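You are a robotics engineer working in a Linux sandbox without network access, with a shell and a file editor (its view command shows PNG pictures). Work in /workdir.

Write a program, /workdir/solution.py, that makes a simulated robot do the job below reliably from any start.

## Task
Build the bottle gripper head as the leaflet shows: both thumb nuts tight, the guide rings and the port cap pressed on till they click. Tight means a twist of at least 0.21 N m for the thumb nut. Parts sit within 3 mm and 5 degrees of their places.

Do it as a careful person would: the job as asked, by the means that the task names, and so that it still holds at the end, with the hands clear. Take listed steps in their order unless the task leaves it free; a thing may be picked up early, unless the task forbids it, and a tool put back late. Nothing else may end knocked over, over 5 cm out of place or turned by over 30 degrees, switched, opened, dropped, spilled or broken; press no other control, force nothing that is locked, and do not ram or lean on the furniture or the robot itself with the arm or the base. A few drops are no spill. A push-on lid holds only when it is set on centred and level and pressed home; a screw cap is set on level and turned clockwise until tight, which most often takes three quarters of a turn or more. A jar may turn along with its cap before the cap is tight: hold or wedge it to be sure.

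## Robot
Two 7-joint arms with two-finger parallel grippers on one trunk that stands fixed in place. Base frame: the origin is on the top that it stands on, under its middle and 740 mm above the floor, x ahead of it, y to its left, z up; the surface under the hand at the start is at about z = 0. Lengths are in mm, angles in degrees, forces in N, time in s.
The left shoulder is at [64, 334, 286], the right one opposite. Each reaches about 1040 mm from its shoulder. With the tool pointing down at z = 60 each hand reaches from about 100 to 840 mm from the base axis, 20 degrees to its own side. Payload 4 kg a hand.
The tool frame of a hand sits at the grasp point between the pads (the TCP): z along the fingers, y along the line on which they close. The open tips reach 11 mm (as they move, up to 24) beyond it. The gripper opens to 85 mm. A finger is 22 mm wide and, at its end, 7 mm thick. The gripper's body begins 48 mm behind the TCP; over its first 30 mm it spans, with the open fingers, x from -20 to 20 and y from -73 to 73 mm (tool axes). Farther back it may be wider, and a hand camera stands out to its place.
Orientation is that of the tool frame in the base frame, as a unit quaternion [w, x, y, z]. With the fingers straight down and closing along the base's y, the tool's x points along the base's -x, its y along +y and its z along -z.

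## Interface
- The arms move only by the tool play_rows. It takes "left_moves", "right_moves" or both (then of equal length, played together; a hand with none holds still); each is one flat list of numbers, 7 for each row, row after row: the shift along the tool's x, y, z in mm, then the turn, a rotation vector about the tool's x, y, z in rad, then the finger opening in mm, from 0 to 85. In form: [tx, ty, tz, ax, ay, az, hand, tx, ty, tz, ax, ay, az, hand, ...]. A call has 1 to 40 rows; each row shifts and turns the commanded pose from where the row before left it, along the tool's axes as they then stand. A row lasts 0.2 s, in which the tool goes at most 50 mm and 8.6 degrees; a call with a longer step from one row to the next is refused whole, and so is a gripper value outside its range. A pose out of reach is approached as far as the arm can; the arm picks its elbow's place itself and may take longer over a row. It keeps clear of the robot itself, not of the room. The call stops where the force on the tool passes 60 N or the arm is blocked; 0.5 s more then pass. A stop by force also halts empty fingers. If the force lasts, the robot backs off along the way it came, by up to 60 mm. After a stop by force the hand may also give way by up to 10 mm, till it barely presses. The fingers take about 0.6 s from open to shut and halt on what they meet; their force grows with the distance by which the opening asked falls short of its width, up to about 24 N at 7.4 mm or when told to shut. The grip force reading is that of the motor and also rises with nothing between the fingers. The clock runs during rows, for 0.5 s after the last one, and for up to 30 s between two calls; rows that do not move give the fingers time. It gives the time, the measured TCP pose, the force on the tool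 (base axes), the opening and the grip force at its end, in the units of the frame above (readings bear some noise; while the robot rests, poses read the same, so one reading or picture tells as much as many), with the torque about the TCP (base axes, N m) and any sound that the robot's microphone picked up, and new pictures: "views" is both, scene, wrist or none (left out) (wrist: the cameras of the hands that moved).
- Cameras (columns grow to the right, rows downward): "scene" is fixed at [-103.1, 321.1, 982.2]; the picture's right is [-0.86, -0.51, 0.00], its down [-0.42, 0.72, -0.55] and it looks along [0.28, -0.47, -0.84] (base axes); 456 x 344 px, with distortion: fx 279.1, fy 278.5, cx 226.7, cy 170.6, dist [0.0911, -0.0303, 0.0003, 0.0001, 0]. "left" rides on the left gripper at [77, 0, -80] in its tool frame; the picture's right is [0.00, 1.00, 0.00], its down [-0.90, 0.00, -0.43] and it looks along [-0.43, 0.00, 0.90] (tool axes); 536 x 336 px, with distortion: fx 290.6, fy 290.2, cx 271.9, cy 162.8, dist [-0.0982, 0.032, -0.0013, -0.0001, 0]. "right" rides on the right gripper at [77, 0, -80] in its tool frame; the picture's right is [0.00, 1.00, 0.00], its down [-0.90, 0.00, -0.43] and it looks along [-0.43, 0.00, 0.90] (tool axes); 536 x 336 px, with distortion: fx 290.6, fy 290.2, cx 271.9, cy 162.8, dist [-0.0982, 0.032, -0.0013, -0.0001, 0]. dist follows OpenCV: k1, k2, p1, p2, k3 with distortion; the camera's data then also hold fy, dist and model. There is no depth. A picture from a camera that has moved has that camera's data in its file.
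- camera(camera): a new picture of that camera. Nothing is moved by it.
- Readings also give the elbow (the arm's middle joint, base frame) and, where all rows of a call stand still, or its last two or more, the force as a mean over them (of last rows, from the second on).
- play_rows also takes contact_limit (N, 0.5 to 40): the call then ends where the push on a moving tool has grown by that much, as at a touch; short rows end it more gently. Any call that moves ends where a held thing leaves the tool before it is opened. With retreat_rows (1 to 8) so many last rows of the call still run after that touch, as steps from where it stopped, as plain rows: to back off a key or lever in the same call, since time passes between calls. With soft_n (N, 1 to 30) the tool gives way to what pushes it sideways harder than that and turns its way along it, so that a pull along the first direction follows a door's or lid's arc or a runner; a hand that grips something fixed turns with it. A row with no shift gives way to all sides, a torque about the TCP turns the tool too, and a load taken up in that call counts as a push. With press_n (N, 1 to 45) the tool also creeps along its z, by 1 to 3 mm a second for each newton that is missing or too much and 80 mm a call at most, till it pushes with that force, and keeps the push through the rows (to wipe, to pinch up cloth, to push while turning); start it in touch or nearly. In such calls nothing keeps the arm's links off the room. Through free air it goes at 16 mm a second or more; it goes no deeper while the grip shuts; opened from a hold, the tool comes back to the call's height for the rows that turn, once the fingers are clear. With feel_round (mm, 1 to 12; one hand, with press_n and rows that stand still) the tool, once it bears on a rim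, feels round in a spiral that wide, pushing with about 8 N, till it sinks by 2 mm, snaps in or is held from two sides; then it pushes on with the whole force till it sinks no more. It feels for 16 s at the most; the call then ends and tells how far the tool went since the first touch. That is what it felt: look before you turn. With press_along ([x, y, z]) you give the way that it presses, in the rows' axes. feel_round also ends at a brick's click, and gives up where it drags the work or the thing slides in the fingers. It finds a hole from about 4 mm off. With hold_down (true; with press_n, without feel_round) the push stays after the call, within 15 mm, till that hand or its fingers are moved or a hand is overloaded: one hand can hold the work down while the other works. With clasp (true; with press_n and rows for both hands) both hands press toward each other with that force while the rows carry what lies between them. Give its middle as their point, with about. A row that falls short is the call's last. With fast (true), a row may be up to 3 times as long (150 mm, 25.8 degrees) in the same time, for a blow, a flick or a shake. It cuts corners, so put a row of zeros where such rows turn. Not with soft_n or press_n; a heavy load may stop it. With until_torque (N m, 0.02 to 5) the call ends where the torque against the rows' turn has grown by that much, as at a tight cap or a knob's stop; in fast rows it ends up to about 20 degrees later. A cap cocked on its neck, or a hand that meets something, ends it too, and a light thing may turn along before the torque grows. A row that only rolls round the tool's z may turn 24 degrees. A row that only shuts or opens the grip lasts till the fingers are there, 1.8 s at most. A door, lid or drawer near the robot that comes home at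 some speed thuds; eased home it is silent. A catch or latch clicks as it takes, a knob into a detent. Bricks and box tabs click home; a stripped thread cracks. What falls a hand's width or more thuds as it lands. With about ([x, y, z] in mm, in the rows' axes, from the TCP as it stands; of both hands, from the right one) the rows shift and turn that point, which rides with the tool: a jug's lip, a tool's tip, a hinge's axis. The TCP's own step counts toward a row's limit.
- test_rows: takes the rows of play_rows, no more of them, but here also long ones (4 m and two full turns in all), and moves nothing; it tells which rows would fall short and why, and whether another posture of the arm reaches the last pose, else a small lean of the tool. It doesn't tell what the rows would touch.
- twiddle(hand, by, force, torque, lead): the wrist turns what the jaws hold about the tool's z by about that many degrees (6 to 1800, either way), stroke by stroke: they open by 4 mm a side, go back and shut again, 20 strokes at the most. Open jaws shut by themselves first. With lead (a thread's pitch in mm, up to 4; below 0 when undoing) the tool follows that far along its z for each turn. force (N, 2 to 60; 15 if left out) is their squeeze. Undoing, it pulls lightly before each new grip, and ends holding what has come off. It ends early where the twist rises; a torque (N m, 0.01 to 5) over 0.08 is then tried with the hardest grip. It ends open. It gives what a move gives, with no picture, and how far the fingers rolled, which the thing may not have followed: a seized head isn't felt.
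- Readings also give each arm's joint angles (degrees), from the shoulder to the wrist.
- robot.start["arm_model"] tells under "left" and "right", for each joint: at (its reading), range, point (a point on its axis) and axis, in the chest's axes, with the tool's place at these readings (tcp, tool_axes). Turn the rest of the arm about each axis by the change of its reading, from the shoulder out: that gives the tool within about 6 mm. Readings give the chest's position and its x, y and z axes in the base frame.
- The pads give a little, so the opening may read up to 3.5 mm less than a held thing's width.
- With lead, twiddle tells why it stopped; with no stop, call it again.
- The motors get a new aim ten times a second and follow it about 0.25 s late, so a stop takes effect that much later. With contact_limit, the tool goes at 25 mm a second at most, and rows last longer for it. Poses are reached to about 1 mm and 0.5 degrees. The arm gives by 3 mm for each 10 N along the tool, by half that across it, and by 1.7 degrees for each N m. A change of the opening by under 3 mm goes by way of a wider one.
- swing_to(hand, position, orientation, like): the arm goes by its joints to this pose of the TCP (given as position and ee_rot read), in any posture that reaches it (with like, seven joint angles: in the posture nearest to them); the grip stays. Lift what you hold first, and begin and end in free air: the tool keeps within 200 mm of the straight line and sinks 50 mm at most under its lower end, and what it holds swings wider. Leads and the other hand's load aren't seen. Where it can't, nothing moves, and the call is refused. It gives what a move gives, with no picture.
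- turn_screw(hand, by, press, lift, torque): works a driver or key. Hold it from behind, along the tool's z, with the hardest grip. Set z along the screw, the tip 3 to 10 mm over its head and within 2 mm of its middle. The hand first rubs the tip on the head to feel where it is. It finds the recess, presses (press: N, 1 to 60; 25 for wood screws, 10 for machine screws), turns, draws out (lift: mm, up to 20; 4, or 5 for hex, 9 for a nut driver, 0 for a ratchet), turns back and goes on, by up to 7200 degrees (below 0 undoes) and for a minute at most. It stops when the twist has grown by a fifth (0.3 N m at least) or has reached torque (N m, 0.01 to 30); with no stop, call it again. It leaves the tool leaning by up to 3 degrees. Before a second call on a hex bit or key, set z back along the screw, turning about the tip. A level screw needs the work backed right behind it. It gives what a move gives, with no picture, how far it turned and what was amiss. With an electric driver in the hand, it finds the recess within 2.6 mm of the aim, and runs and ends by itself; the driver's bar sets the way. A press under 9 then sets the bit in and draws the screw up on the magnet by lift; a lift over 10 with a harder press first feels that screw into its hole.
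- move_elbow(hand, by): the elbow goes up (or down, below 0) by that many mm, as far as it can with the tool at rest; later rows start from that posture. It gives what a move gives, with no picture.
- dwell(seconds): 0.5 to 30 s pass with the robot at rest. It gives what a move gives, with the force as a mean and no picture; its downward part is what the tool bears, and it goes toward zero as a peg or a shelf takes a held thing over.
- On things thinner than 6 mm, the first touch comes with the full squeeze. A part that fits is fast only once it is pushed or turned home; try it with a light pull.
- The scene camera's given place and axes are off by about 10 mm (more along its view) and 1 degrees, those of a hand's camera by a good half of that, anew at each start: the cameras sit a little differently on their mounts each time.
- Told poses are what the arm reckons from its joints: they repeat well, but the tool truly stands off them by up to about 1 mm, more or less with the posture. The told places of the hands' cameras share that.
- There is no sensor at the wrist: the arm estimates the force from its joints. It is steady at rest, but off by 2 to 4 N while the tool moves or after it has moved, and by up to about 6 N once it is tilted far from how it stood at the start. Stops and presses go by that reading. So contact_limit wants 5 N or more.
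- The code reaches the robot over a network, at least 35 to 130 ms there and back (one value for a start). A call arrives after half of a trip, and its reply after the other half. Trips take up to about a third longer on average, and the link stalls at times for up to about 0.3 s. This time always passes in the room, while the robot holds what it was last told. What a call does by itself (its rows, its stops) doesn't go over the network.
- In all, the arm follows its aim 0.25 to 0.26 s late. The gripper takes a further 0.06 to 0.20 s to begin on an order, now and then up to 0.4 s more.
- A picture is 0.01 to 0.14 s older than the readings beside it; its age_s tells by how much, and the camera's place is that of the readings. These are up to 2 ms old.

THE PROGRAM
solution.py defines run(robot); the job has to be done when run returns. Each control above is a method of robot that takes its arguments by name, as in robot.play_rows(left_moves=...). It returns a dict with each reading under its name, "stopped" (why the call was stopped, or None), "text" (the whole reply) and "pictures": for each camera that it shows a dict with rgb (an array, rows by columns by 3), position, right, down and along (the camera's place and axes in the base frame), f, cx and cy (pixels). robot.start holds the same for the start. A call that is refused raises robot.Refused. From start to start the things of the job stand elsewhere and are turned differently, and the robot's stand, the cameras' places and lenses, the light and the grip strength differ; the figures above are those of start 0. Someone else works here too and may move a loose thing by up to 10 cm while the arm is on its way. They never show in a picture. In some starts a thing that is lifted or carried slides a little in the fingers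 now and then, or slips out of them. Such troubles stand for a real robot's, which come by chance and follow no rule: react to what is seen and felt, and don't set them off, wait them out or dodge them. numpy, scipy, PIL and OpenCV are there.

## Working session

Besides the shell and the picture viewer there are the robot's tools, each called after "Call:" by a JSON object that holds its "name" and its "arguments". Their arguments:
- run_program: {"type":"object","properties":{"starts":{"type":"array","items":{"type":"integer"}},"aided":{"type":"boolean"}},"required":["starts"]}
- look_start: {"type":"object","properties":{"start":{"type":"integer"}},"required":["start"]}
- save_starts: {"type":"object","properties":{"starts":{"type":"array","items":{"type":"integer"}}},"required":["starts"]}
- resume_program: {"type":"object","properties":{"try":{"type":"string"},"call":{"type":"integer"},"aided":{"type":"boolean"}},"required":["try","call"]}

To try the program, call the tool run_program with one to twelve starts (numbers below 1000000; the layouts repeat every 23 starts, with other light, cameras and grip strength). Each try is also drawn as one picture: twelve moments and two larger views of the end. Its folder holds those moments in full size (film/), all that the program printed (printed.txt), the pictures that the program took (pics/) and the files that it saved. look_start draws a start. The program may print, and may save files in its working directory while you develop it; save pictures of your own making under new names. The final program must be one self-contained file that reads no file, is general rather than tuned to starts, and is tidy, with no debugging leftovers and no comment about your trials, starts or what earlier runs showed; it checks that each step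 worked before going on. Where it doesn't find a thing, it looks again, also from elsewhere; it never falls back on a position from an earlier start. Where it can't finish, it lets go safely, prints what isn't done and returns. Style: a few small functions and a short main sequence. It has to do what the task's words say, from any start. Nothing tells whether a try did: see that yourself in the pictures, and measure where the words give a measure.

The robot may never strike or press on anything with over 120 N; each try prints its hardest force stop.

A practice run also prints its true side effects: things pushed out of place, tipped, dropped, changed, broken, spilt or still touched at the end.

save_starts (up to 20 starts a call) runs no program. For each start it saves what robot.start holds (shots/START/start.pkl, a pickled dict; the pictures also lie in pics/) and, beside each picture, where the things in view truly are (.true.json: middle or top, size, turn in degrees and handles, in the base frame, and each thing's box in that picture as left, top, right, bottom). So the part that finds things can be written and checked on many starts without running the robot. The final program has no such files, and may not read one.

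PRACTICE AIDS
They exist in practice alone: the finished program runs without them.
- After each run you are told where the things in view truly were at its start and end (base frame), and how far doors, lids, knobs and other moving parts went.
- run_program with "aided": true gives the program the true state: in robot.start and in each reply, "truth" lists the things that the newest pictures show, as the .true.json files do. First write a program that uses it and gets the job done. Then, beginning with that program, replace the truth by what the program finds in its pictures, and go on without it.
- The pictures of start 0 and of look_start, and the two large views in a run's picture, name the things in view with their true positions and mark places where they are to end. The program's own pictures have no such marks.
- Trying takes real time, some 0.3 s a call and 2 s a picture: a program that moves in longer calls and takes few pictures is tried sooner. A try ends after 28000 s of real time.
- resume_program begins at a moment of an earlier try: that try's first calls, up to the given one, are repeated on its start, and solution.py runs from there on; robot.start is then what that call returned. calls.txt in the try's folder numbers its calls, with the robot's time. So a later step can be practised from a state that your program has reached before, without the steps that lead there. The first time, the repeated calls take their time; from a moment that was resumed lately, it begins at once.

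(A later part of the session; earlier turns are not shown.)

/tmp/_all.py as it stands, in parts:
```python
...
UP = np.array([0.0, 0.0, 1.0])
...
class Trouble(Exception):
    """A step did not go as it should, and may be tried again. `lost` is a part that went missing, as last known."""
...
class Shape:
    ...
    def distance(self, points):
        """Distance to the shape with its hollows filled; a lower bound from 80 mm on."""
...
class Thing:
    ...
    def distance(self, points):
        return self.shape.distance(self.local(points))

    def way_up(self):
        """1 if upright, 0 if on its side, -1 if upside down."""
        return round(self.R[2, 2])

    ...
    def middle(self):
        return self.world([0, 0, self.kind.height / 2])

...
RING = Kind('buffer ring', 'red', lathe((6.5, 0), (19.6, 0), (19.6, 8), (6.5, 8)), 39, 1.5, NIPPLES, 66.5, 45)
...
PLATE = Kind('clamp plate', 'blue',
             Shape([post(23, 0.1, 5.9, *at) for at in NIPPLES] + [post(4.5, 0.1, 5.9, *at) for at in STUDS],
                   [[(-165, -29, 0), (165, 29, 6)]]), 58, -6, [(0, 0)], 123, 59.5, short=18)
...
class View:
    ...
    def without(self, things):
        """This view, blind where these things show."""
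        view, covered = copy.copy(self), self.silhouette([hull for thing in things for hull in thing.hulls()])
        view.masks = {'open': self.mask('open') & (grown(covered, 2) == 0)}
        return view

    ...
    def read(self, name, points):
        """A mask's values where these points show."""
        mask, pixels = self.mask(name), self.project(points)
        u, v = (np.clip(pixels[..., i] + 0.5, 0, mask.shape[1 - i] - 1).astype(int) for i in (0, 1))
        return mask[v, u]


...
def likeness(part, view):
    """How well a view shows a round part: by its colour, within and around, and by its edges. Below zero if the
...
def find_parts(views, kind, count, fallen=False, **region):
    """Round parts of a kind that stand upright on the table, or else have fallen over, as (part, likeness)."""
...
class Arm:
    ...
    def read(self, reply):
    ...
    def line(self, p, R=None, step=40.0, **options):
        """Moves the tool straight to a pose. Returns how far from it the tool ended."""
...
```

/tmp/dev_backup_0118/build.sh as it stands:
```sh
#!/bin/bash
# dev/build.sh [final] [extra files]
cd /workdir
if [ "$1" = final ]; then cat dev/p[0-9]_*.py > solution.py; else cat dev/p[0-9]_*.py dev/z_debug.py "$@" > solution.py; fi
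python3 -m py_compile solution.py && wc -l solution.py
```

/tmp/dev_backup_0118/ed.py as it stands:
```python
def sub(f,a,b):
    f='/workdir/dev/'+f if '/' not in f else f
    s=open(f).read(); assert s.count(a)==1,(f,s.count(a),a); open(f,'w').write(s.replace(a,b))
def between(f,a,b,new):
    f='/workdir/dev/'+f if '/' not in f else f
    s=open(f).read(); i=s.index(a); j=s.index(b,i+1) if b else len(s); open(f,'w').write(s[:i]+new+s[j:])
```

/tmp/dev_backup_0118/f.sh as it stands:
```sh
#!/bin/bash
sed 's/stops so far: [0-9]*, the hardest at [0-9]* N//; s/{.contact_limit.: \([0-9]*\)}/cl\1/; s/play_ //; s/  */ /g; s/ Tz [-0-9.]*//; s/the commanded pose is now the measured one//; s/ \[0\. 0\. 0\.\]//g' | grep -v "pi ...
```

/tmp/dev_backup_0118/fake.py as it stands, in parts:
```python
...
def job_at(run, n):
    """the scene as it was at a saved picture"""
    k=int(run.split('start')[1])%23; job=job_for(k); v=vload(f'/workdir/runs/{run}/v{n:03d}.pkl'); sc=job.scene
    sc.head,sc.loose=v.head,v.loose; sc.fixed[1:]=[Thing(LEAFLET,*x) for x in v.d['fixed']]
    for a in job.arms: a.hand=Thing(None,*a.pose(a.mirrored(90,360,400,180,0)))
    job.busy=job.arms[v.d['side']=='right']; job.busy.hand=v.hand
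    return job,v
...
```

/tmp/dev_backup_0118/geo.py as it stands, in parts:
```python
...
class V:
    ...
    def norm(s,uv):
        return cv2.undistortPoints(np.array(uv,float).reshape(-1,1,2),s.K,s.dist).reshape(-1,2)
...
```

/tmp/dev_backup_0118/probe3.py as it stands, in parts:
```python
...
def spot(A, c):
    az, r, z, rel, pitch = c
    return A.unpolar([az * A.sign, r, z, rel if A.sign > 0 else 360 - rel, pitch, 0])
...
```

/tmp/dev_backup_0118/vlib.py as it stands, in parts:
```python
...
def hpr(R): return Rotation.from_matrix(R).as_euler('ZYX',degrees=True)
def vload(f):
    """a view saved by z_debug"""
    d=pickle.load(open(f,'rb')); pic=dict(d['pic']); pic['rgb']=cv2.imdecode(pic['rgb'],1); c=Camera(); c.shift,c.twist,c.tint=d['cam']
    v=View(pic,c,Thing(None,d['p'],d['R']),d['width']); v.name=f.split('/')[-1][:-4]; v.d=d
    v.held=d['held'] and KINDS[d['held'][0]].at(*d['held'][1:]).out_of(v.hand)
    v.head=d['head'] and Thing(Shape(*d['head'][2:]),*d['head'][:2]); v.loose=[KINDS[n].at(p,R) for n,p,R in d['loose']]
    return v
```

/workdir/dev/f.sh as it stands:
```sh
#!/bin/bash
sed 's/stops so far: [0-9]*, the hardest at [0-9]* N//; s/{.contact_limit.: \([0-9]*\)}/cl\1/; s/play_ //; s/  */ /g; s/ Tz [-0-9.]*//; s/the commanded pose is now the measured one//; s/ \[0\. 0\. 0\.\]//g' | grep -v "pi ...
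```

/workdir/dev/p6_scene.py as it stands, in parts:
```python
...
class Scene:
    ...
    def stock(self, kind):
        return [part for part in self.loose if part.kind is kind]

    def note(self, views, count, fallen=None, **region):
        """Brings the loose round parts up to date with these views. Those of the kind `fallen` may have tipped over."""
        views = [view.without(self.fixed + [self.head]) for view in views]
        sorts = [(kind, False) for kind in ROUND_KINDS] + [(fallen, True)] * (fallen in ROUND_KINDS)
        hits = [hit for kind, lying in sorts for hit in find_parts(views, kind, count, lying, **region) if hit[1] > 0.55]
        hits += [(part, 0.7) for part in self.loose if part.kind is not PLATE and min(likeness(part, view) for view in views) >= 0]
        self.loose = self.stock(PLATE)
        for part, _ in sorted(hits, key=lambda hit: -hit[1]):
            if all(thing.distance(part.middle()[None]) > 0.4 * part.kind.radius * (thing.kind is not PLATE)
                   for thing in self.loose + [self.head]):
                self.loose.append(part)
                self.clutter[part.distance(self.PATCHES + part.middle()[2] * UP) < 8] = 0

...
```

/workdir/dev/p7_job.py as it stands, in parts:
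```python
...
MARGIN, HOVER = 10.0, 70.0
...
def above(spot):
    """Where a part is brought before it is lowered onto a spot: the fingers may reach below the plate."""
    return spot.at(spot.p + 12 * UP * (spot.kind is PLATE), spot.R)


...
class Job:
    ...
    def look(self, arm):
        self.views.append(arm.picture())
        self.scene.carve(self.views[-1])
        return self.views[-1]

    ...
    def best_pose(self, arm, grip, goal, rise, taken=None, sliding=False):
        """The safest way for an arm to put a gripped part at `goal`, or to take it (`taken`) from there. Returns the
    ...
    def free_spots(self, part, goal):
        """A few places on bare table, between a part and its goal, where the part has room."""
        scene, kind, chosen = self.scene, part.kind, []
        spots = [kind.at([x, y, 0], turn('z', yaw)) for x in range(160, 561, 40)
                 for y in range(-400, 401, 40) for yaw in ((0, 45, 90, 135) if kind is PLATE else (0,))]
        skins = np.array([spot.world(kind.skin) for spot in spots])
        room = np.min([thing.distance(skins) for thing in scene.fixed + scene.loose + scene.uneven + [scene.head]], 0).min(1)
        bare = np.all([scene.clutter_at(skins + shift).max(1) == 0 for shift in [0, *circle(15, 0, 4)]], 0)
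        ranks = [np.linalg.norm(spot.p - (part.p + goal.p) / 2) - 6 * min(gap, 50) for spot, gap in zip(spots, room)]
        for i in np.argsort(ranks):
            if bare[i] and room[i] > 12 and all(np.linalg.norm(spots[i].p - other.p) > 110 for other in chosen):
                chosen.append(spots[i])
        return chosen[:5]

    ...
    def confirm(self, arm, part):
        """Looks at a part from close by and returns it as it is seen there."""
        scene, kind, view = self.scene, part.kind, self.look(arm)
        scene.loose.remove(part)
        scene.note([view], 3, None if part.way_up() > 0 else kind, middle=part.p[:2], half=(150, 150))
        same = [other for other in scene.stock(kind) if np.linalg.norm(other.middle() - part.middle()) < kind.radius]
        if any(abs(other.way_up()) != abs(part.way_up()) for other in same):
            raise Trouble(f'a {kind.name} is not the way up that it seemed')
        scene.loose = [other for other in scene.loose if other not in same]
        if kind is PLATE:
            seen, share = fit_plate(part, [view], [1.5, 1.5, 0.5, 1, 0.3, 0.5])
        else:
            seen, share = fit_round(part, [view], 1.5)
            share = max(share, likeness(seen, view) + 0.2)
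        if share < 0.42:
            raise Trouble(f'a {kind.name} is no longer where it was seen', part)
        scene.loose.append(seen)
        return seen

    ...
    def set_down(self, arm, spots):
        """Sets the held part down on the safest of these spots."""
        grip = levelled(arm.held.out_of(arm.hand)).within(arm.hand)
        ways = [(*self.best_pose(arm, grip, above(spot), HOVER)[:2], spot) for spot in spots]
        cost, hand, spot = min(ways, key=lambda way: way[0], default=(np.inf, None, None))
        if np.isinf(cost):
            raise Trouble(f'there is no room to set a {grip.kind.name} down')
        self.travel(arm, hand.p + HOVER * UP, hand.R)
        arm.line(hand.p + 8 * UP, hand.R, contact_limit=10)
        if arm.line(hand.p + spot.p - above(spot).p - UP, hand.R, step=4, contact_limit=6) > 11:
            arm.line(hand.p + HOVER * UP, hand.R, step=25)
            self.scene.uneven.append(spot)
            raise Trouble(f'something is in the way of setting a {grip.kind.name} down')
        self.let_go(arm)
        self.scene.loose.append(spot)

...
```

```bash
cd /workdir; grep -n "" runs/033_start56/log.txt | sed -n '/MOUNT (buffer ring, \[ *82/,$p' | cut -c1-230 | head -110
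```

```text
121: 177.8 MOUNT (buffer ring, [82.5  0.  45. ])
122: 177.8    plan -> (<buffer ring [124.7 -73.8   0. ] [0. 0. 0.]>, left, <buffer ring [-7.1  0.  26.9] [180.  -7. 180.]>, None) cpu 31.3
123: 177.8 PICK (<buffer ring [124.7 -73.8   0. ] [0. 0. 0.]>, left, <buffer ring [-7.1  0.  26.9] [180.  -7. 180.]>)
124: 214.2    #89 r play_ 25  [  62.5 -690.5  400.4] [90.4 -0.   0. ] w 48.3 F [ 0.4 -1.   1.8] Tz -0.07 j3 17 f0  
125: 216.7    #90 l play_ 3  [ 19.  674.8 450.2] [-129.9   -4.9    0.1] w 49.3 F [-0.6 -2.3 -1.4] Tz -0.07 j3 50 f0  
126: 224.0    #91 l play_ 33  [116.8 -80.3  95.6] [40.1  6.9  0.2] w 49.3 F [-0.4 -1.   0.2] Tz -0.09 j3 -27 f0  
127: 224.0    picture v029 #92 pick
128: 224.0 TROUBLE in confirm a buffer ring is not the way up that it seemed
129: 224.0 TROUBLE in pick a buffer ring is not the way up that it seemed
130: 224.0 SHOWS (buffer ring, [82.5  0.  45. ])
131: 224.0    picture v030 #93 shows
132: 224.0    presence 0.00
133: 227.8    #94 l play_ 14  [ 255.1 -166.3  287.5] [120.2 -10.   -0.1] w 49.3 F [-1.8 -1.6  0.2] Tz -0.07 j3 -13 f0  
134: 229.4    #95 l play_ 3  [ 255.2 -166.2  287.5] [120.1  -9.9  -0. ] w 85.1 F [-2.1 -1.4  0.5] Tz -0.19 j3 -13 f0  
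135: 229.4    picture v031 #96 shows
136: 229.4    presence 0.44
137: 232.3    #97 l play_ 11  [ 232.5 -210.   283.2] [39.8  5.1 -0. ] w 85.1 F [-2.6 -1.2  0.1] Tz -0.13 j3 -28 f0  
138: 232.3    picture v032 #98 shows
139: 232.3    presence 0.28
140: 232.3    shows -> False cpu 0.2
141: 232.3    plan -> (<thumb nut [201.9 -52.8   0. ] [0. 0. 0.]>, left, <thumb nut [ 0.   0.  38.4] [180.   0. 180.]>, <thumb nut [160.   0.   0.] [0. 0. 0.]>) cpu 41.2
142: 232.3    plan -> (<thumb nut [201.9 -52.8   0. ] [0. 0. 0.]>, left, <thumb nut [ 0.   0.  38.4] [180.   0. 180.]>, <thumb nut [160.   0.   0.] [0. 0. 0.]>) cpu 64.3
143: 232.3 PICK (<thumb nut [201.9 -52.8   0. ] [0. 0. 0.]>, left, <thumb nut [ 0.   0.  38.4] [180.   0. 180.]>)
144: 264.3    #99 l play_ 3  [ 232.8 -210.   283.1] [39.8  5.1 -0. ] w 37.6 F [-2.8 -0.9 -0.1] Tz -0.2 j3 -28 f0  
145: 266.4    #100 l play_ 7  [202.  -52.7 108.5] [40.1  0.1 -0.3] w 37.6 F [-0.5 -3.1 -0.4] Tz 0.06 j3 -28 f0  
146: 266.4    picture v033 #101 pick
147: 266.4    fit in confirm <thumb nut [201.9 -52.8   0. ] [0. 0. 0.]> moved [-0.6  0.1  0. ] [0. 0. 0.] share 0.79
148: 268.7    #102 l play_ 1 {'contact_limit': 12.0} [201.  -53.4  72.8] [40.  -0.1  0.3] w 37.6 F [-0.4 -2.4 -0.7] Tz -0.17 j3 -26 f0  
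149: 270.6    #103 l play_ 1 {'contact_limit': 10.0} [201.  -52.1  38.3] [40.1  0.1 -0.1] w 37.6 F [-1.6 -2.7  0.3] Tz -0.06 j3 -23 f0  
150: 272.2    #104 l play_ 3  [201.6 -53.1  38.3] [40.   0.1 -0. ] w 28.0 F [-1.3 -2.4 -0.3] Tz -0.09 j3 -23 f31  
151: 273.3    #105 l play_ 3  [201.3 -52.4 109.3] [40.1  0.1 -0.1] w 8.3 F [-0.2 -2.4 -1.2] Tz -0.41 j3 -29 f3  
152: 273.3 TROUBLE in pick a thumb nut slipped out of the fingers
153: 273.3 SHOWS (buffer ring, [82.5  0.  45. ])
154: 273.3    picture v034 #106 shows
155: 273.3    presence 0.00
156: 274.4    #107 l play_ 7  [201.9 -54.  124.9] [40.1  0.1 -0.1] w 0.0 F [-2.2 -2.5 -0.6] Tz -0.18 j3 -30 f26 STOP stopped in row 2 (left hand): the held thing left the tool; the commanded pose is now the measured one
157: 276.1    #108 l play_ 6  [ 243.  -216.3  282.8] [59.9  5.  -0.1] w 0.0 F [-0.3 -1.8 -0.3] Tz -0.16 j3 -24 f26  
158: 277.9    #109 l play_ 3  [ 243.1 -217.4  282.4] [59.9  4.9 -0.2] w 85.1 F [-1.3 -1.6 -0.2] Tz -0.21 j3 -24 f0  
159: 277.9    picture v035 #110 shows
160: 277.9    presence 0.24
161: 282.8    #111 l play_ 21  [ 297.1 -155.2  284. ] [-140.1    5.2   -0.1] w 85.1 F [-1.  -2.6 -1.4] Tz -0.18 j3 8 f0  
162: 282.8    picture v036 #112 shows
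163: 282.8    presence 0.18
164: 282.8    shows -> False cpu 0.3
165: 282.8 SEARCH (thumb nut, ([201.6 -53.2   0. ], [201.6 -53.2   0. ]))
166: 287.1    #113 l play_ 18  [195.  -95.  230.8] [80.   5.2 -0. ] w 85.1 F [ 0.3 -1.6 -1.2] Tz -0.09 j3 -24 f0  
167: 287.1    picture v037 #114 search
168: 290.4    #115 l play_ 13  [183.3 -52.5 233.4] [179.9 -10.    0.1] w 85.1 F [-0.8 -2.4 -1.6] Tz -0.07 j3 -2 f0  
169: 290.4    picture v038 #116 search
170: 290.4    search -> True cpu 5.4
171: 290.4    plan -> (<thumb nut [199.9 -52.2   0. ] [0. 0. 0.]>, left, <thumb nut [ 7.5  0.  38.4] [180.   0. 180.]>, <thumb nut [160.   0.   0.] [0. 0. 0.]>) cpu 39.7
172: 290.4    plan -> (<thumb nut [199.9 -52.2   0. ] [0. 0. 0.]>, left, <thumb nut [ 7.5  0.  38.4] [180.   0. 180.]>, <thumb nut [160.   0.   0.] [0. 0. 0.]>) cpu 61.7
173: 290.4 PICK (<thumb nut [199.9 -52.2   0. ] [0. 0. 0.]>, left, <thumb nut [ 7.5  0.  38.4] [180.   0. 180.]>)
174: 322.0    #117 l play_ 3  [183.3 -52.5 233.3] [-180.   -10.     0.1] w 37.6 F [-0.5 -2.6 -2.3] Tz -0.08 j3 -2 f0  
175: 324.4    #118 l play_ 8  [193.2 -47.4 108.3] [140.3   0.2  -0.4] w 37.6 F [-0.3 -1.1 -0.5] Tz -0.1 j3 -9 f0  
176: 324.4    picture v039 #119 pick
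177: 324.4    fit in confirm <thumb nut [199.9 -52.2   0. ] [0. 0. 0.]> moved [-0.6  0.2  0. ] [0. 0. 0.] share 0.84
178: 326.5    #120 l play_ 1 {'contact_limit': 14.0} [193.7 -47.1  73.6] [139.8  -0.    0. ] w 37.6 F [-0.8 -2.8  0.4] Tz -0.2 j3 -8 f0  
179: 328.5    #121 l play_ 1 {'contact_limit': 12.0} [193.7 -47.   38.9] [139.8  -0.    0. ] w 37.6 F [ 0.1 -2.9  1.5] Tz -0.21 j3 -7 f0  
180: 330.1    #122 l play_ 3  [193.7 -47.   38.9] [140.3  -0.    0.1] w 27.2 F [ 0.1 -2.5  1.3] Tz -0.16 j3 -7 f32  
181: 331.2    #123 l play_ 3  [193.6 -47.2 108.2] [139.8  -0.    0. ] w 27.2 F [-1.7 -3.2 -1.4] Tz -0.36 j3 -9 f32  
182: 331.2 SET_DOWN (left, (<thumb nut [160.   0.   0.] [0. 0. 0.]>))
183: 333.4    #124 l play_ 8  [157.1   6.6 108.7] [110.5  -0.1   0.2] w 27.2 F [-0.6 -1.2 -1. ] Tz -0.16 j3 -16 f31  
184: 336.5    #125 l play_ 2 {'contact_limit': 10} [157.7   7.   47.5] [110.1  -0.1   0.3] w 27.2 F [ 0.3 -1.7 -1.1] Tz -0.15 j3 -12 f32  
185: 337.9    #126 l play_ 3 {'contact_limit': 6} [157.7   6.8  38.6] [110.1  -0.3  -0.1] w 27.2 F [-0.3 -1.6  0.5] Tz -0.09 j3 -10 f32 STOP 
186: 339.3    #127 l play_ 3  [157.7   6.8  38.5] [110.1  -0.3  -0.1] w 37.6 F [-0.3 -1.8 -0.2] Tz -0.1 j3 -10 f0  
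187: 340.6    #128 l play_ 3  [157.9   6.6 108.5] [110.1   0.1  -0.1] w 37.6 F [ 0.6 -3.2 -2.3] Tz -0.25 j3 -16 f0  
188: 340.6 TROUBLE in plan a buffer ring cannot be gripped where it is
189: 340.6 SHOWS (buffer ring, [82.5  0.  45. ])
190: 340.6    picture v040 #129 shows
191: 340.6    presence 0.00
192: 365.8    #130 l play_ 11  [ 307.2 -181.9  283.6] [-179.6    4.9   -0.2] w 37.6 F [ 0.  -2.1 -1.2] Tz -0.08 j3 -2 f0  
193: 367.3    #131 l play_ 3  [ 307.5 -181.8  284.1] [179.8   4.9  -0.1] w 85.1 F [ 0.6 -3.1 -0.7] Tz -0.14 j3 -2 f0  
194: 367.3    picture v041 #132 shows
195: 367.3    presence 0.30
196: 369.8    #133 l play_ 9  [ 224.7 -115.   274.4] [119.9 -25.3  -0.2] w 85.1 F [ 0.6 -1.1 -0.5] Tz -0.23 j3 -14 f0  
197: 369.8    picture v042 #134 shows
198: 369.8    presence 0.22
199: 369.8    shows -> False cpu 0.2
200: 369.8 SEARCH (buffer ring, ([125.3 -73.9   0. ], [125.3 -73.9   0. ]))
201: 373.6    #135 l play_ 15  [  31.3 -109.8  213.1] [20.  19.7  0.4] w 85.1 F [-0.9 -0.8 -1. ] Tz -0.08 j3 -33 f0  
202: 373.6    picture v043 #136 search
203: 376.4    #137 l play_ 11  [ 132.5 -115.5  230.7] [100.2   4.9   0.1] w 85.1 F [-1.6 -1.2  0.8] Tz -0.3 j3 -19 f0  
204: 376.4    picture v044 #138 search
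205: 380.8    #139 l play_ 8  [  48.  -138.5  211.3] [39.9 20.1 -0.3] w 85.1 F [-1.9 -2.  -1.4] Tz -0.19 j3 -29 f0  
206: 380.8    picture v045 #140 search
207: 383.8    #141 l play_ 11  [ 146.7 -110.4  231.1] [120.2   5.3   0.2] w 85.1 F [ 0.  -1.6 -1.5] Tz -0.32 j3 -15 f0  
208: 383.8    picture v046 #142 search
209: 383.8    search -> False cpu 4.8
210: 383.8 TROUBLE in plan a buffer ring cannot be gripped where it is
211: 383.8 SHOWS (buffer ring, [82.5  0.  45. ])
212: 383.8    picture v047 #143 shows
213: 383.8    presence 0.00
214: 405.3    #144 l play_ 13  [ 342.7 -118.   265.1] [-140.3   20.2    0.2] w 85.1 F [-1.5 -2.  -1.3] Tz -0.16 j3 7 f0  
215: 405.3    picture v048 #145 shows
216: 405.3    presence 0.25
217: 411.2    #146 l play_ 26  [ 224.7 -198.   283. ] [20.1  5.2  0. ] w 85.1 F [-0.8 -1.9 -0.7] Tz -0.15 j3 -34 f0  
218: 411.2    picture v049 #147 shows
219: 411.2    presence 0.26
220: 411.2    shows -> False cpu 0.2
221: 411.2 SEARCH (buffer ring, ([125.4 -73.4   0. ], [125.4 -73.4   0. ]))
222: 412.9    #148 l play_ 5  [140.1 -60.3 234.1] [ 39.9 -10.1  -0.2] w 85.1 F [-1.2 -1.6  0. ] Tz -0.24 j3 -40 f0  
223: 412.9    picture v050 #149 search
224: 415.7    #150 l play_ 11  [ 175.4 -161.1  211. ] [120.2  20.5  -0. ] w 85.1 F [-0.5 -0.8 -0.8] Tz -0.27 j3 -13 f0  
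225: 415.7    picture v051 #151 search
226: 418.7    #152 l play_ 5  [122.2 -54.7 234. ] [100.  -10.6  -0. ] w 85.1 F [-0.6 -3.5  0.3] Tz -0.22 j3 -21 f0  
227: 418.7    picture v052 #153 search
228: 422.6    #154 l play_ 16  [202.8  -8.3 211.8] [-139.8   19.9   -0.6] w 85.1 F [-0.5 -1.9  0. ] Tz -0.39 j3 3 f0  
229: 422.6    picture v053 #155 search
230: 422.6    search -> False cpu 3.7
```

```bash
cd /workdir; sed -n 50,121p runs/033_start56/log.txt | cut -c1-200 | dev/f.sh 200; cat /tmp/t12.py; python3 /tmp/t12.py 033_start56 20 21 22 23 29 43 44 46 50
```

```text
 101.9 TROUBLE in pick the fingers did not get a buffer ring
 101.9 SHOWS (buffer ring, [ 0 0 45])
 101.9 presence 0.00
 104.4 #46 r 9 [ 252.4 -111.1 286.3] [-140.1 -10.1 -0.2] w 48.8 F [-0.1 0.1 0.8] j3 -37 f0 
 105.8 #47 r 3 [ 252.5 -111.1 286. ] [-140.1 -10.1 -0.1] w 85.1 F [ 0.2 -0.4 0.9] j3 -37 f0 
 105.8 presence 0.43
 108.3 #49 r 9 [ 359.6 -133.2 264.8] [160.2 20. 0.5] w 85.1 F [ 2. -0.7 0.8] j3 -29 f0 
 108.3 presence 0.23
 108.3 shows -> False cpu 0.2
 108.3 SEARCH (buffer ring, ([129.5 17.6 0. ], [129.5 17.6 0. ]))
 113.2 #51 r 21 [ 97.7 45.3 230.9] [-39.9 5.1 0.1] w 85.1 F [ 1.6 -0.3 1.2] j3 -69 f0 
 117.1 #53 r 16 [224.8 52. 212. ] [-160.3 20.3 -0.3] w 85.1 F [ 1.5 -1.2 1.1] j3 -37 f0 
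 117.1 search -> True cpu 2.6
 117.1 plan -> (<buffer ring [444.5 268.2 0. ]>, right, <buffer ring [ 3.8 0. 25.6] [180. -7. 180.]>, None) cpu 1.7
 117.1 PICK (<buffer ring [444.5 268.2 0. ]>, right, <buffer ring [ 3.8 0. 25.6] [180. -7. 180.]>)
 123.1 #55 r 3 [224.4 51.9 212. ] [-160. 20.2 -0.4] w 49.3 F [ 2.2 -0.5 0.6] j3 -37 f0 
 126.6 #56 r 14 [443.2 268.2 96.5] [150.2 6.9 0. ] w 49.3 F [ 1.3 -1.7 1. ] j3 -15 f0 
 126.6 fit in confirm <buffer ring [444.5 268.2 0. ]> moved [-0.8 0.5 0. ] share 0.74
 128.9 #58 r 1 {'contact_limit': 12.0} [444.2 268.8 61.5] [149.7 6.9 -0. ] w 49.3 F [ 1.7 -0.4 2.5] j3 -15 f0 
 130.9 #59 r 1 {'contact_limit': 10.0} [443. 268.6 24.6] [150.2 6.9 0. ] w 49.3 F [ 1. -1.5 0.9] j3 -15 f0 
 132.3 #60 r 3 [443. 268.4 25.1] [150.2 6.9 0.2] w 39.2 F [ 0.6 -0.5 1. ] j3 -15 f31 
 133.4 #61 r 3 [442. 268.8 95.5] [150.3 7. -0. ] w 39.2 F [ 1.6 -0.9 0.7] j3 -15 f32 
 133.4 INSERT (right, [ 0 0 45])
 140.5 #62 r 27 [263.9 -97.6 145.6] [-80.2 6.7 0.2] w 39.2 F [ 1. -0.9 2.8] j3 -52 f32 
 140.5 fit in check_grip <buffer ring [263.9 -97. 120.5] [129.7 -0.2 -0.2]> moved [ 0.2 -1.5 1.5] [ 0.4 0.6 -0. ] share 0.98
 140.5 fit in measure_head <thing [265.4 -99.3 0. ] [-89.8 0. 0. ]> moved [0.7 0.6 0. ] [ 0. 0. -0.2] share 0.68
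 141.4 #64 r 1 [ 265.7 -101.2 121. ] [-79.8 7.2 0. ] w 39.2 F [ 0.8 -0.8 2.2] j3 -49 f31 
 142.2 #65 r 1 [ 266.8 -100. 96.4] [-79.8 6.9 0.2] w 39.2 F [ 0.9 -0.8 2.8] j3 -47 f32 
 143.0 #66 r 1 [ 266.3 -100.9 95.2] [-79.8 6.7 0.4] w 39.2 F [0.8 0. 2.1] j3 -47 f31 
 144.1 #67 r 10 cl8 [ 266.6 -100.4 92. ] [-79.8 6.7 0.4] w 39.2 F [ 0.4 -1.1 2.2] j3 -46 f32 STOP 
 148.4 #68 r 3 {'press_n': 10, 'feel_round': 3} [ 265. -100.3 68.9] [-80.1 7.1 -0. ] w 39.2 F [ 0.7 -0.2 2.5] j3 -43 f32 STOP the right tool went since the first touch: [-1.2,
 149.4 #69 r 3 cl8 [ 265.1 -100.4 68.9] [-80.2 7.2 -0.1] w 39.2 F [ 1.7 -0.9 2.3] j3 -42 f31 STOP 
 150.8 #70 r 3 [ 265.1 -100.4 68.9] [-80.2 7.2 -0.1] w 49.3 F [ 2. -0.8 1.9] j3 -42 f0 
 151.9 #71 r 3 [ 264.8 -100.5 139.9] [-80.1 7.1 -0. ] w 49.3 F [ 1.7 -0.5 1.5] j3 -51 f0 
 151.9 SHOWS (buffer ring, [ 0 0 45])
 151.9 presence 1.92
 151.9 shows -> True cpu 0.1
 151.9 MOUNT (buffer ring, [-82.5 0. 45. ])
 151.9 plan -> (<buffer ring [166.4 329.8 0. ]>, right, <buffer ring [ 6.7 0. 26.6] [180. -22. 180.]>, None) cpu 1.2
 151.9 PICK (<buffer ring [166.4 329.8 0. ]>, right, <buffer ring [ 6.7 0. 26.6] [180. -22. 180.]>)
 154.5 #73 r 3 [ 264.8 -100.5 139.6] [-80.2 7.2 -0. ] w 49.3 F [ 1.4 -0.4 1.1] j3 -51 f0 
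 159.4 #74 r 19 [169.1 329.5 97.6] [-180. 21.9 -0.1] w 49.3 F [ 1.9 -0.3 1.7] j3 -31 f0 
 159.4 fit in confirm <buffer ring [166.4 329.8 0. ]> moved [-0.4 -0.7 0. ] share 0.76
 161.6 #76 r 1 {'contact_limit': 10.0} [169.8 329.3 61.7] [-180. 21.9 -0.2] w 49.3 F [2.5 0.9 0.7] j3 -31 f0 
 163.6 #77 r 1 {'contact_limit': 8.0} [170.1 329.4 27.4] [180. 22.1 0.2] w 49.3 F [ 2.3 -1.6 0.6] j3 -30 f0 
 164.9 #78 r 3 [170.2 329.5 28.8] [179.9 22.1 0.1] w 38.4 F [ 2.3 -0.7 2.6] j3 -30 f32 
 166.1 #79 r 3 [169.6 328.3 96.1] [180. 22.1 0.2] w 38.4 F [2.3 0. 0.3] j3 -30 f32 
 166.1 INSERT (right, [-82.5 0. 45. ])
 170.1 #80 r 17 [270.2 -14.5 149.7] [-129.9 21.8 0.3] w 38.4 F [2.3 0.7 2.5] j3 -40 f32 
 170.1 fit in check_grip <buffer ring [267.7 -17.7 120.9] [50.3 -0.4 -0.1]> moved [ 0.2 -0.5 1.1] [-1.2 0.3 -0. ] share 0.87
 170.1 fit in measure_head <thing [ 266.1 -100. 0. ] [-90. 0. 0.]> moved [ 0.1 -0.7 0. ] [ 0. 0. -0.1] share 0.82
 171.1 #82 r 1 [267.7 -14. 124.8] [-130.2 22.5 -0. ] w 38.4 F [1.9 0.5 3.3] j3 -38 f32 
 172.0 #83 r 1 [267.7 -14. 99. ] [-130.2 22.2 -0. ] w 38.4 F [2.4 0.6 2.2] j3 -37 f32 
 172.9 #84 r 1 [268.3 -14.7 99.6] [-130.5 22.1 0.5] w 38.4 F [1.5 0.2 2. ] j3 -37 f32 
 175.3 #85 r 10 cl8 [268.2 -14.6 73.4] [-130.2 21.9 -0.2] w 38.4 F [3. 1. 2.9] j3 -36 f32 STOP 
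 176.7 #86 r 3 [268.2 -14.6 73.3] [-130.2 21.9 -0.2] w 48.3 F [3. 0.7 2.7] j3 -36 f0 
 177.8 #87 r 3 [268.4 -14.2 144.4] [-130.2 21.9 0. ] w 48.3 F [2. 0. 2.3] j3 -38 f0 
 177.8 SHOWS (buffer ring, [-82.5 0. 45. ])
 177.8 presence 1.95
 177.8 shows -> True cpu 0.1
 177.8 MOUNT (buffer ring, [82.5 0. 45. ])
exec(open('dev/vlib.py').read())
ims=[]
for n in sys.argv[2:]:
    v=vload(f'runs/{sys.argv[1]}/v{int(n):03d}.pkl'); im=v.rgb.copy(); cv2.putText(im,v.name,(2,12),0,.45,(255,0,0)); ims.append(im)
sheet(ims,3)
```

```bash
cd /workdir; sed -n 36,50p runs/033_start56/log.txt | cut -c1-200 | dev/f.sh 200; cat dev/vlib.py; python3 /tmp/t12.py 033_start56 17 18 19 21 22 29 43 44 46
```

```text
 58.2 #35 r 8 [620.7 -70.7 470.9] [-155.5 -44.9 -0.2] w 85.1 F [-2.4 -1.3 0.2] j3 -39 f0 
 58.2 MOUNT (buffer ring, [ 0 0 45])
 58.2 plan -> (<buffer ring [129. 18.7 0. ]>, right, <buffer ring [ 3.8 0. 25.6] [180. -7. 180.]>, None) cpu 1.6
 58.2 PICK (<buffer ring [129. 18.7 0. ]>, right, <buffer ring [ 3.8 0. 25.6] [180. -7. 180.]>)
 89.0 #37 r 3 [620.9 -69.7 470.9] [-155.3 -45. -0.2] w 49.3 F [-1.2 -1.2 -1. ] j3 -39 f0 
 93.3 #38 r 18 [129.8 18.6 94.1] [-140.1 6.8 0.1] w 49.3 F [ 1.6 -0.3 1.9] j3 -40 f0 
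 93.3 fit in confirm <buffer ring [129. 18.7 0. ]> moved [ 0.5 -1.1 0. ] share 0.69
 95.5 #40 r 1 {'contact_limit': 10.0} [129.6 17.9 61.2] [-140.1 6.6 0.1] w 49.3 F [1.4 0.2 2.2] j3 -38 f0 
 97.5 #41 r 1 {'contact_limit': 8.0} [128.2 16.6 25.1] [-139.9 7.5 -0.1] w 49.3 F [1.5 0.2 2.5] j3 -34 f0 
 99.0 #42 r 3 [128.2 16.8 25.6] [-139.9 7.4 -0.2] w 0.0 F [ 1.2 -0.5 2.1] j3 -34 f26 
 100.6 #43 r 3 [128.2 16.8 25.6] [-139.9 7.4 -0.2] w 48.8 F [ 1. -0.8 2.1] j3 -34 f0 
 101.9 #44 r 3 [128.9 16.8 96.3] [-140.1 6.8 0.1] w 48.8 F [ 1.1 -0.3 1.8] j3 -41 f0 
 101.9 TROUBLE in pick the fingers did not get a buffer ring
"""dev helper: loads the program's pieces and stored views"""
import glob, pickle, json, time, sys, os
_src = ''.join(open(f).read() for f in sorted(glob.glob('/workdir/dev/p[0-9]_*.py')))
open('/tmp/_all.py', 'w').write(_src)
exec(compile(_src, '/tmp/_all.py', 'exec'))
np.set_printoptions(precision=2, suppress=True, linewidth=200)
TRUTH = json.load(open('/workdir/dev/truth.json'))
def load(f, cam):
    d = pickle.load(open(f, 'rb')); v = View(d['pic'], cam, Thing(None, d['p'], d['R']), d.get('width', 85.2)); v.name = f.split('/')[-1][:-4]; v.d = d; return v
def camera_from(x):
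    c = Camera(); c.shift = np.array(x[:3]); c.twist = Rotation.from_rotvec(x[3:]).as_matrix(); return c
def survey_views(k, cams=None):
    d = glob.glob(f'/workdir/runs/00[678]_start{k}')[0]; cams = cams or [Camera(), Camera()]
    return [[load(f'{d}/s{s}{i}.pkl', c) for i in range(8)] for s, c in zip('lr', cams)]
def overlay(things, v, cell=440, crop=True, gamma=.7, show_mask=None):
    uv = np.vstack([v.project(t.world(t.shape.edges(t.local(v.eye))[0])) for t in things])
    u = uv[(uv[:, 0] > 0) & (uv[:, 0] < 536) & (uv[:, 1] > 0) & (uv[:, 1] < 336)]
    if crop and len(u): c = (u.min(0) + u.max(0)) / 2; z = cell / ((u.max(0) - u.min(0)).max() + 24); size = (cell, cell)
    else: c = np.array([268, 168]); z = cell / 536; size = (cell, int(336 * z))
    A = np.array([[z, 0, size[0] / 2 - z * c[0]], [0, z, size[1] / 2 - z * c[1]]])
    im = (255 * (v.rgb / 255.) ** gamma).astype(np.uint8)
    if show_mask: im[~v.mask(show_mask), 0] //= 2
    im = cv2.warpAffine(im, A, size, flags=cv2.INTER_CUBIC)
    for p in u: cv2.circle(im, tuple(int(round(a)) for a in A @ [*p, 1]), 1, (0, 255, 255), -1)
    cv2.putText(im, getattr(v, 'name', ''), (2, 12), 0, .45, (255, 0, 0)); return im
def sheet(ims, cols, out='/workdir/view/a.png'):
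    ims = list(ims)
    while len(ims) % cols: ims.append(np.zeros_like(ims[0]))
    cv2.imwrite(out, np.vstack([np.hstack(ims[i:i + cols]) for i in range(0, len(ims), cols)])[:, :, ::-1])
KINDS={k.name:k for k in (RING,BELL,NUT,LINER,CAP,GUIDE,PLATE)}
def stored(k):
    S=pickle.load(open('/workdir/dev/cams.pkl','rb')); cams=[]
    for s in 'lr':
        c=Camera(); c.shift,c.twist,c.tint,c.pts=S[k,s]; cams.append(c)
    return cams
def hpr(R): return Rotation.from_matrix(R).as_euler('ZYX',degrees=True)
def vload(f):
    """a view saved by z_debug"""
    d=pickle.load(open(f,'rb')); pic=dict(d['pic']); pic['rgb']=cv2.imdecode(pic['rgb'],1); c=Camera(); c.shift,c.twist,c.tint=d['cam']
    v=View(pic,c,Thing(None,d['p'],d['R']),d['width']); v.name=f.split('/')[-1][:-4]; v.d=d
    v.held=d['held'] and KINDS[d['held'][0]].at(*d['held'][1:]).out_of(v.hand)
    v.head=d['head'] and Thing(Shape(*d['head'][2:]),*d['head'][:2]); v.loose=[KINDS[n].at(p,R) for n,p,R in d['loose']]
    return v
```

View /workdir/view/a.png

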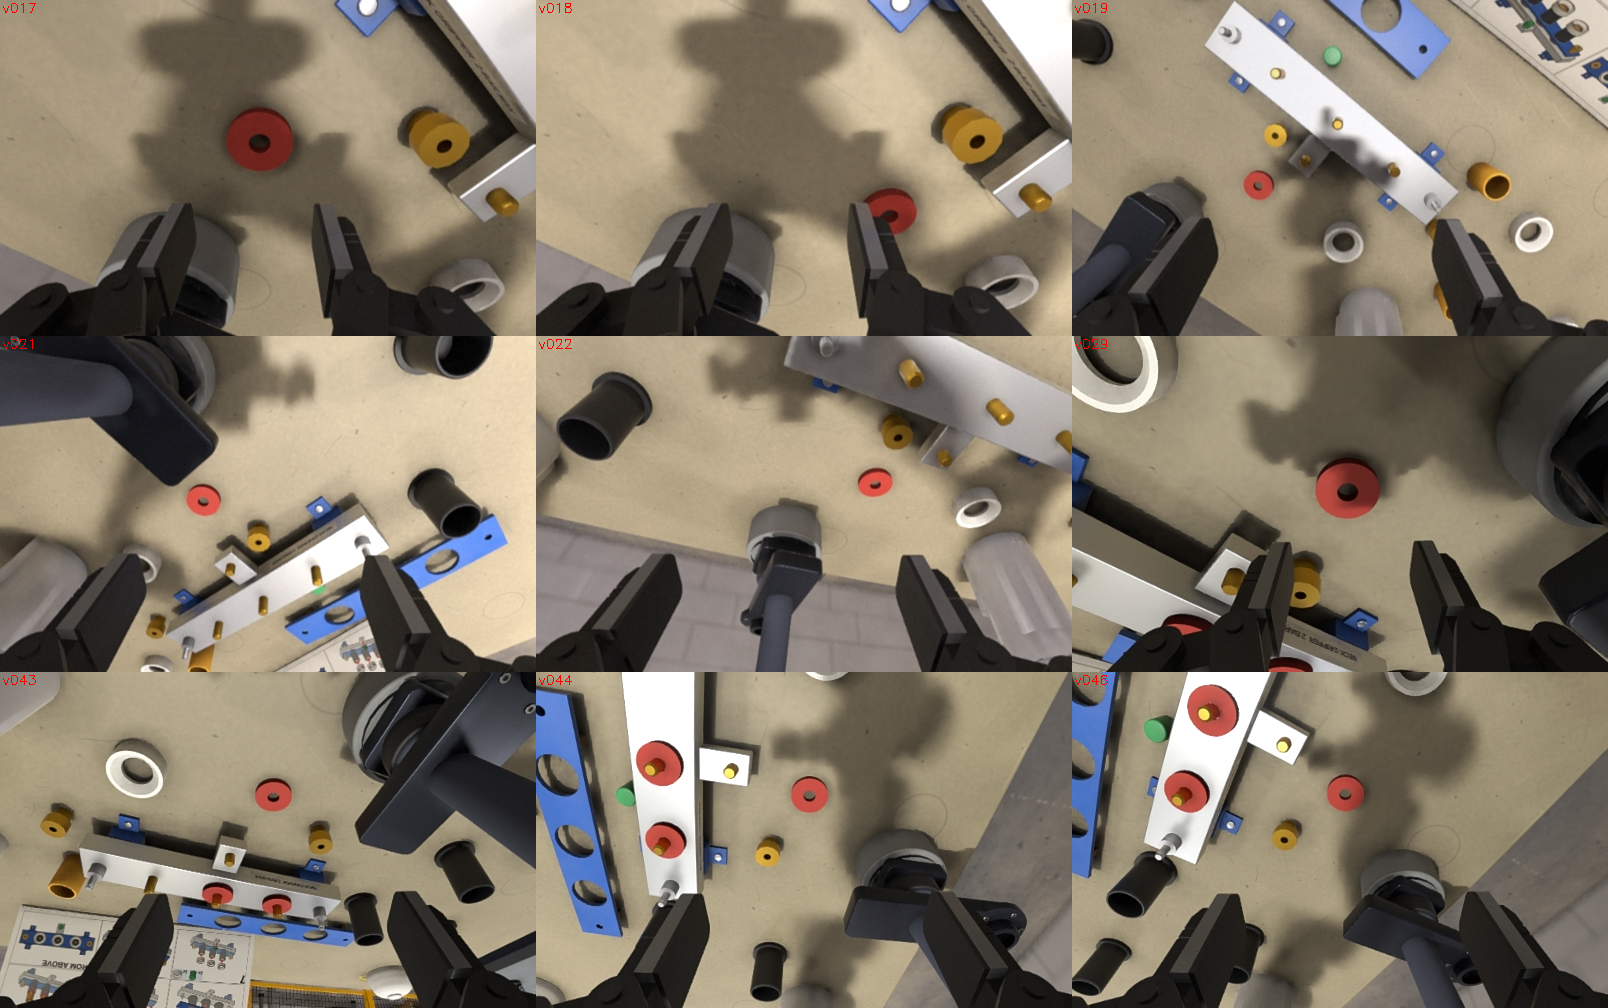

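```bash
cd /workdir; cat > /tmp/t15.py <<'E'
import warnings; warnings.filterwarnings('ignore')
exec(open('dev/vlib.py').read()); exec(open('dev/fake.py').read())
for n in (20,23,29,30,43,47,60):
    v=vload(f'runs/033_start56/v{n:03d}.pkl'); print(n,[(t.kind.name[:4],t.middle().round(),hpr(t.R).round()) for t in v.loose if np.hypot(*(t.p[:2]-[125,-74]))<130])
job,v=job_at('033_start56',21); vs=[vload(f'runs/033_start56/v{n:03d}.pkl') for n in (21,22)]
vs=[x.without(job.scene.fixed+[job.scene.head]) for x in vs]
for fallen in (False,True):
    h=sorted(find_parts(vs,RING,4,fallen,middle=(129,18),half=(300,300)),key=lambda h:-h[1])[:4]
    print(fallen,[(t.middle().round(),hpr(t.R).round(),round(s,2),[round(likeness(t,x),2) for x in vs]) for t,s in h])
E
python3 /tmp/t15.py
```

```text
20 [('thum', array([201., -54.,  14.]), array([0., 0., 0.]))]
23 [('buff', array([125., -74.,   4.]), array([0., 0., 0.])), ('thum', array([201., -53.,  14.]), array([0., 0., 0.])), ('buff', array([132., -69.,  20.]), array([38., 90.,  0.]))]
29 [('buff', array([125., -74.,   4.]), array([0., 0., 0.])), ('thum', array([201., -53.,  14.]), array([0., 0., 0.])), ('buff', array([132., -69.,  20.]), array([38., 90.,  0.]))]
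30 [('buff', array([125., -74.,   4.]), array([0., 0., 0.])), ('thum', array([202., -53.,  14.]), array([0., 0., 0.])), ('buff', array([132., -69.,  20.]), array([38., 90.,  0.]))]
43 [('buff', array([125., -74.,   4.]), array([0., 0., 0.])), ('buff', array([132., -69.,  20.]), array([38., 90.,  0.])), ('thum', array([160.,   0.,  14.]), array([0., 0., 0.]))]
47 [('buff', array([125., -73.,   4.]), array([0., 0., 0.])), ('thum', array([161.,  -0.,  14.]), array([0., 0., 0.])), ('buff', array([132., -69.,  20.]), array([38., 90.,  0.]))]
60 [('buff', array([125., -74.,   4.]), array([0., 0., 0.])), ('thum', array([162.,  -1.,  14.]), array([0., 0., 0.])), ('buff', array([132., -69.,  20.]), array([38., 90.,  0.]))]
False [(array([125., -74.,   4.]), array([0., 0., 0.]), np.float64(1.29), [np.float64(1.0), np.float64(0.96)])]
True [(array([131., -68.,  20.]), array([35., 90.,  0.]), np.float64(0.53), [np.float64(0.06), np.float64(0.51)]), (array([131., -67.,  20.]), array([34., 90.,  0.]), np.float64(0.52), [np.float64(0.07), np.float64(0.5)]), (array([132., -66.,  20.]), array([-153.,   90.,    0.]), np.float64(0.52), [np.float64(0.22), np.float64(0.45)]), (array([137., -65.,  20.]), array([32., 90.,  0.]), np.float64(0.51), [np.float64(0.24), np.float64(0.43)])]
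```

```bash
cd /workdir; python3 - <<'E'
exec(open('dev/ed.py').read())
sub('p7_job.py',"""        if arm.line(hand.p + spot.p - above(spot).p - UP, hand.R, step=4, contact_limit=6) > 11:
""","""        arm.line(hand.p + spot.p - above(spot).p - UP, hand.R, step=4, contact_limit=6)
        if arm.hand.p[2] > hand.p[2] + 7:
""")
sub('p7_job.py',"self.best_pose(arm, grip, above(spot), HOVER)[:2]","self.best_pose(arm, grip, above(spot), HOVER, spot)[:2]")
sub('p7_job.py',"""        room = np.min([thing.distance(skins) for thing in scene.fixed + scene.loose + scene.uneven + [scene.head]], 0).min(1)
""","""        things = scene.fixed + scene.loose + scene.uneven + [scene.head]
        room = np.min([thing.distance(skins + z * UP) for thing in things for z in (0, 25)], (0, 2))
""")
sub('p7_job.py',"""        scene, kind, view = self.scene, part.kind, self.look(arm)
        scene.loose.remove(part)
        scene.note([view], 3, None if part.way_up() > 0 else kind, middle=part.p[:2], half=(150, 150))
        same = [other for other in scene.stock(kind) if np.linalg.norm(other.middle() - part.middle()) < kind.radius]
        if any(abs(other.way_up()) != abs(part.way_up()) for other in same):
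            raise Trouble(f'a {kind.name} is not the way up that it seemed')
        scene.loose = [other for other in scene.loose if other not in same]
""","""        scene, kind, view = self.scene, part.kind, self.look(arm)
        scene.forget(part)
        scene.note([view], 3, None if part.way_up() > 0 else kind, middle=part.p[:2], half=(150, 150))
        if any(abs(other.way_up()) != abs(part.way_up()) for other in scene.alike(part)):
            raise Trouble(f'a {kind.name} is not the way up that it seemed')
        scene.forget(part)
""")
sub('p6_scene.py',"""    def note(self, views""","""    def alike(self, part):
        \"\"\"The loose parts of the same kind in the same place.\"\"\"
        return [other for other in self.stock(part.kind) if np.linalg.norm(other.middle() - part.middle()) < part.kind.radius]

    def forget(self, part):
        self.loose = [other for other in self.loose if other not in self.alike(part)]

    def note(self, views""")
sub('p6_scene.py',"""            if all(thing.distance(part.middle()[None]) > 0.4 * part.kind.radius * (thing.kind is not PLATE)
                   for thing in self.loose + [self.head]):
""","""            core, apart = part.middle() * [[1, 1, 1], [1, 1, 0.1]], {PLATE: 0, part.kind: 0.8}
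            if all(thing.distance(core).min() > apart.get(thing.kind, 0.4) * part.kind.radius for thing in self.loose + [self.head]):
""")
E
cat /tmp/reg.py; grep -h -A3 "cl6\|contact_limit': 6}" runs/03[123]_*/log.txt | grep -c . ; for f in runs/03[123]_*/log.txt; do awk '/SET_DOWN/{s=1} s&&/contact_limit.: 10}/{a=$0} s&&/contact_limit.: 6}/{print FILENAME; print a; print; s=0}' $f; done | grep -v "^runs" | sed 's/.*} \[\([^]]*\)\].*/\1/' | awk 'NR%2{z=$3} !(NR%2){printf "%.1f ", z-$3}'
```

```text
exec(open('dev/vlib.py').read()); exec(open('dev/fake.py').read())
def cmp(loose,k):
    T=[o for o in TRUTH[str(k)] if o['name'] in KINDS]
    miss=[o['name'] for o in T if not any(n==o['name'] and np.hypot(*(p[:2]-o['centre'][:2]))<8 for n,p,R in loose)]
    extra=[(n,p[:2].round()) for n,p,R in loose if not any(n==o['name'] and np.hypot(*(p[:2]-o['centre'][:2]))<8 for o in T)]
    return miss,extra
for k in map(int,sys.argv[1:]):
    t=time.time(); job=job_for(k)
    old=f'/tmp/oldscenes/scene{k}.pkl'
    print(k,'%.0fs'%(time.time()-t),cmp([(t.kind.name,t.p,t.R) for t in job.scene.loose],k),'OLD',os.path.exists(old) and cmp(pickle.load(open(old,'rb'))['loose'],k),flush=True)
869
8.3 8.0 9.7 13.4 7.5 7.4 7.8 12.5 0.3 8.8 7.4 7.5 8.0 5.4 8.0 7.6 8.7 8.4 7.0 6.4 6.7 3.1 7.9 5.0 6.9 0.2 6.9 6.4 8.5 8.8 7.3 7.9 7.8 8.2 5.1 7.2 5.3 4.6 7.6 7.3 11.9 9.4 9.6 8.3 4.8 7.9 7.1 7.4 7.5 7.9 8.2 6.8 7.3 5.2 9.1 7.0 6.9 4.9 6.8 8.1 6.0 6.1 6.6 8.8 6.0 7.4 7.6 8.7 8.3 7.5 7.7 4.1 7.5 7.1 8.2 8.6 6.2 8.5 5.9 7.7 9.1 8.1 7.6 0.0 8.1 6.5 6.9 7.9 7.7 7.4 8.2 6.0 6.5 6.7 7.6 8.1 8.1 8.3 6.6 6.8 8.2 6.5 4.8 8.0 -0.3 8.3 0.1 8.7 7.2 8.5 8.1 8.1 6.4 7.4 8.2 7.3 6.8 9.4 8.2 8.7 7.5 4.8 7.7 6.5 0.4 7.9 6.3 6.5 12.3 8.0 8.9 7.3 10.2 
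```

```bash
cd /workdir; python3 - <<'E'
exec(open('dev/ed.py').read())
sub('p7_job.py',"hand.p[2] + 7:","hand.p[2] + 7 + 4 * self.whim:")
E
dev/build.sh; rm -f /tmp/scene{8,10,22}.pkl; timeout 550 python3 /tmp/reg.py 8 22 10 2>&1 | grep -v Warn; timeout 200 python3 dev/dry.py 0
```

```text
1414 solution.py
8 24s (['rubber liner', 'gripper bell', 'buffer ring'], [('thumb nut', array([883.,  57.]))]) OLD (['gripper bell', 'buffer ring'], [])
22 24s (['buffer ring'], []) OLD (['buffer ring'], [])
10 24s ([], []) OLD ([], [])
0 48s gri:l33(1,1) cla:l(0,0):l(0,1) thu:r33(1,0) por:l14x(1,1)
```

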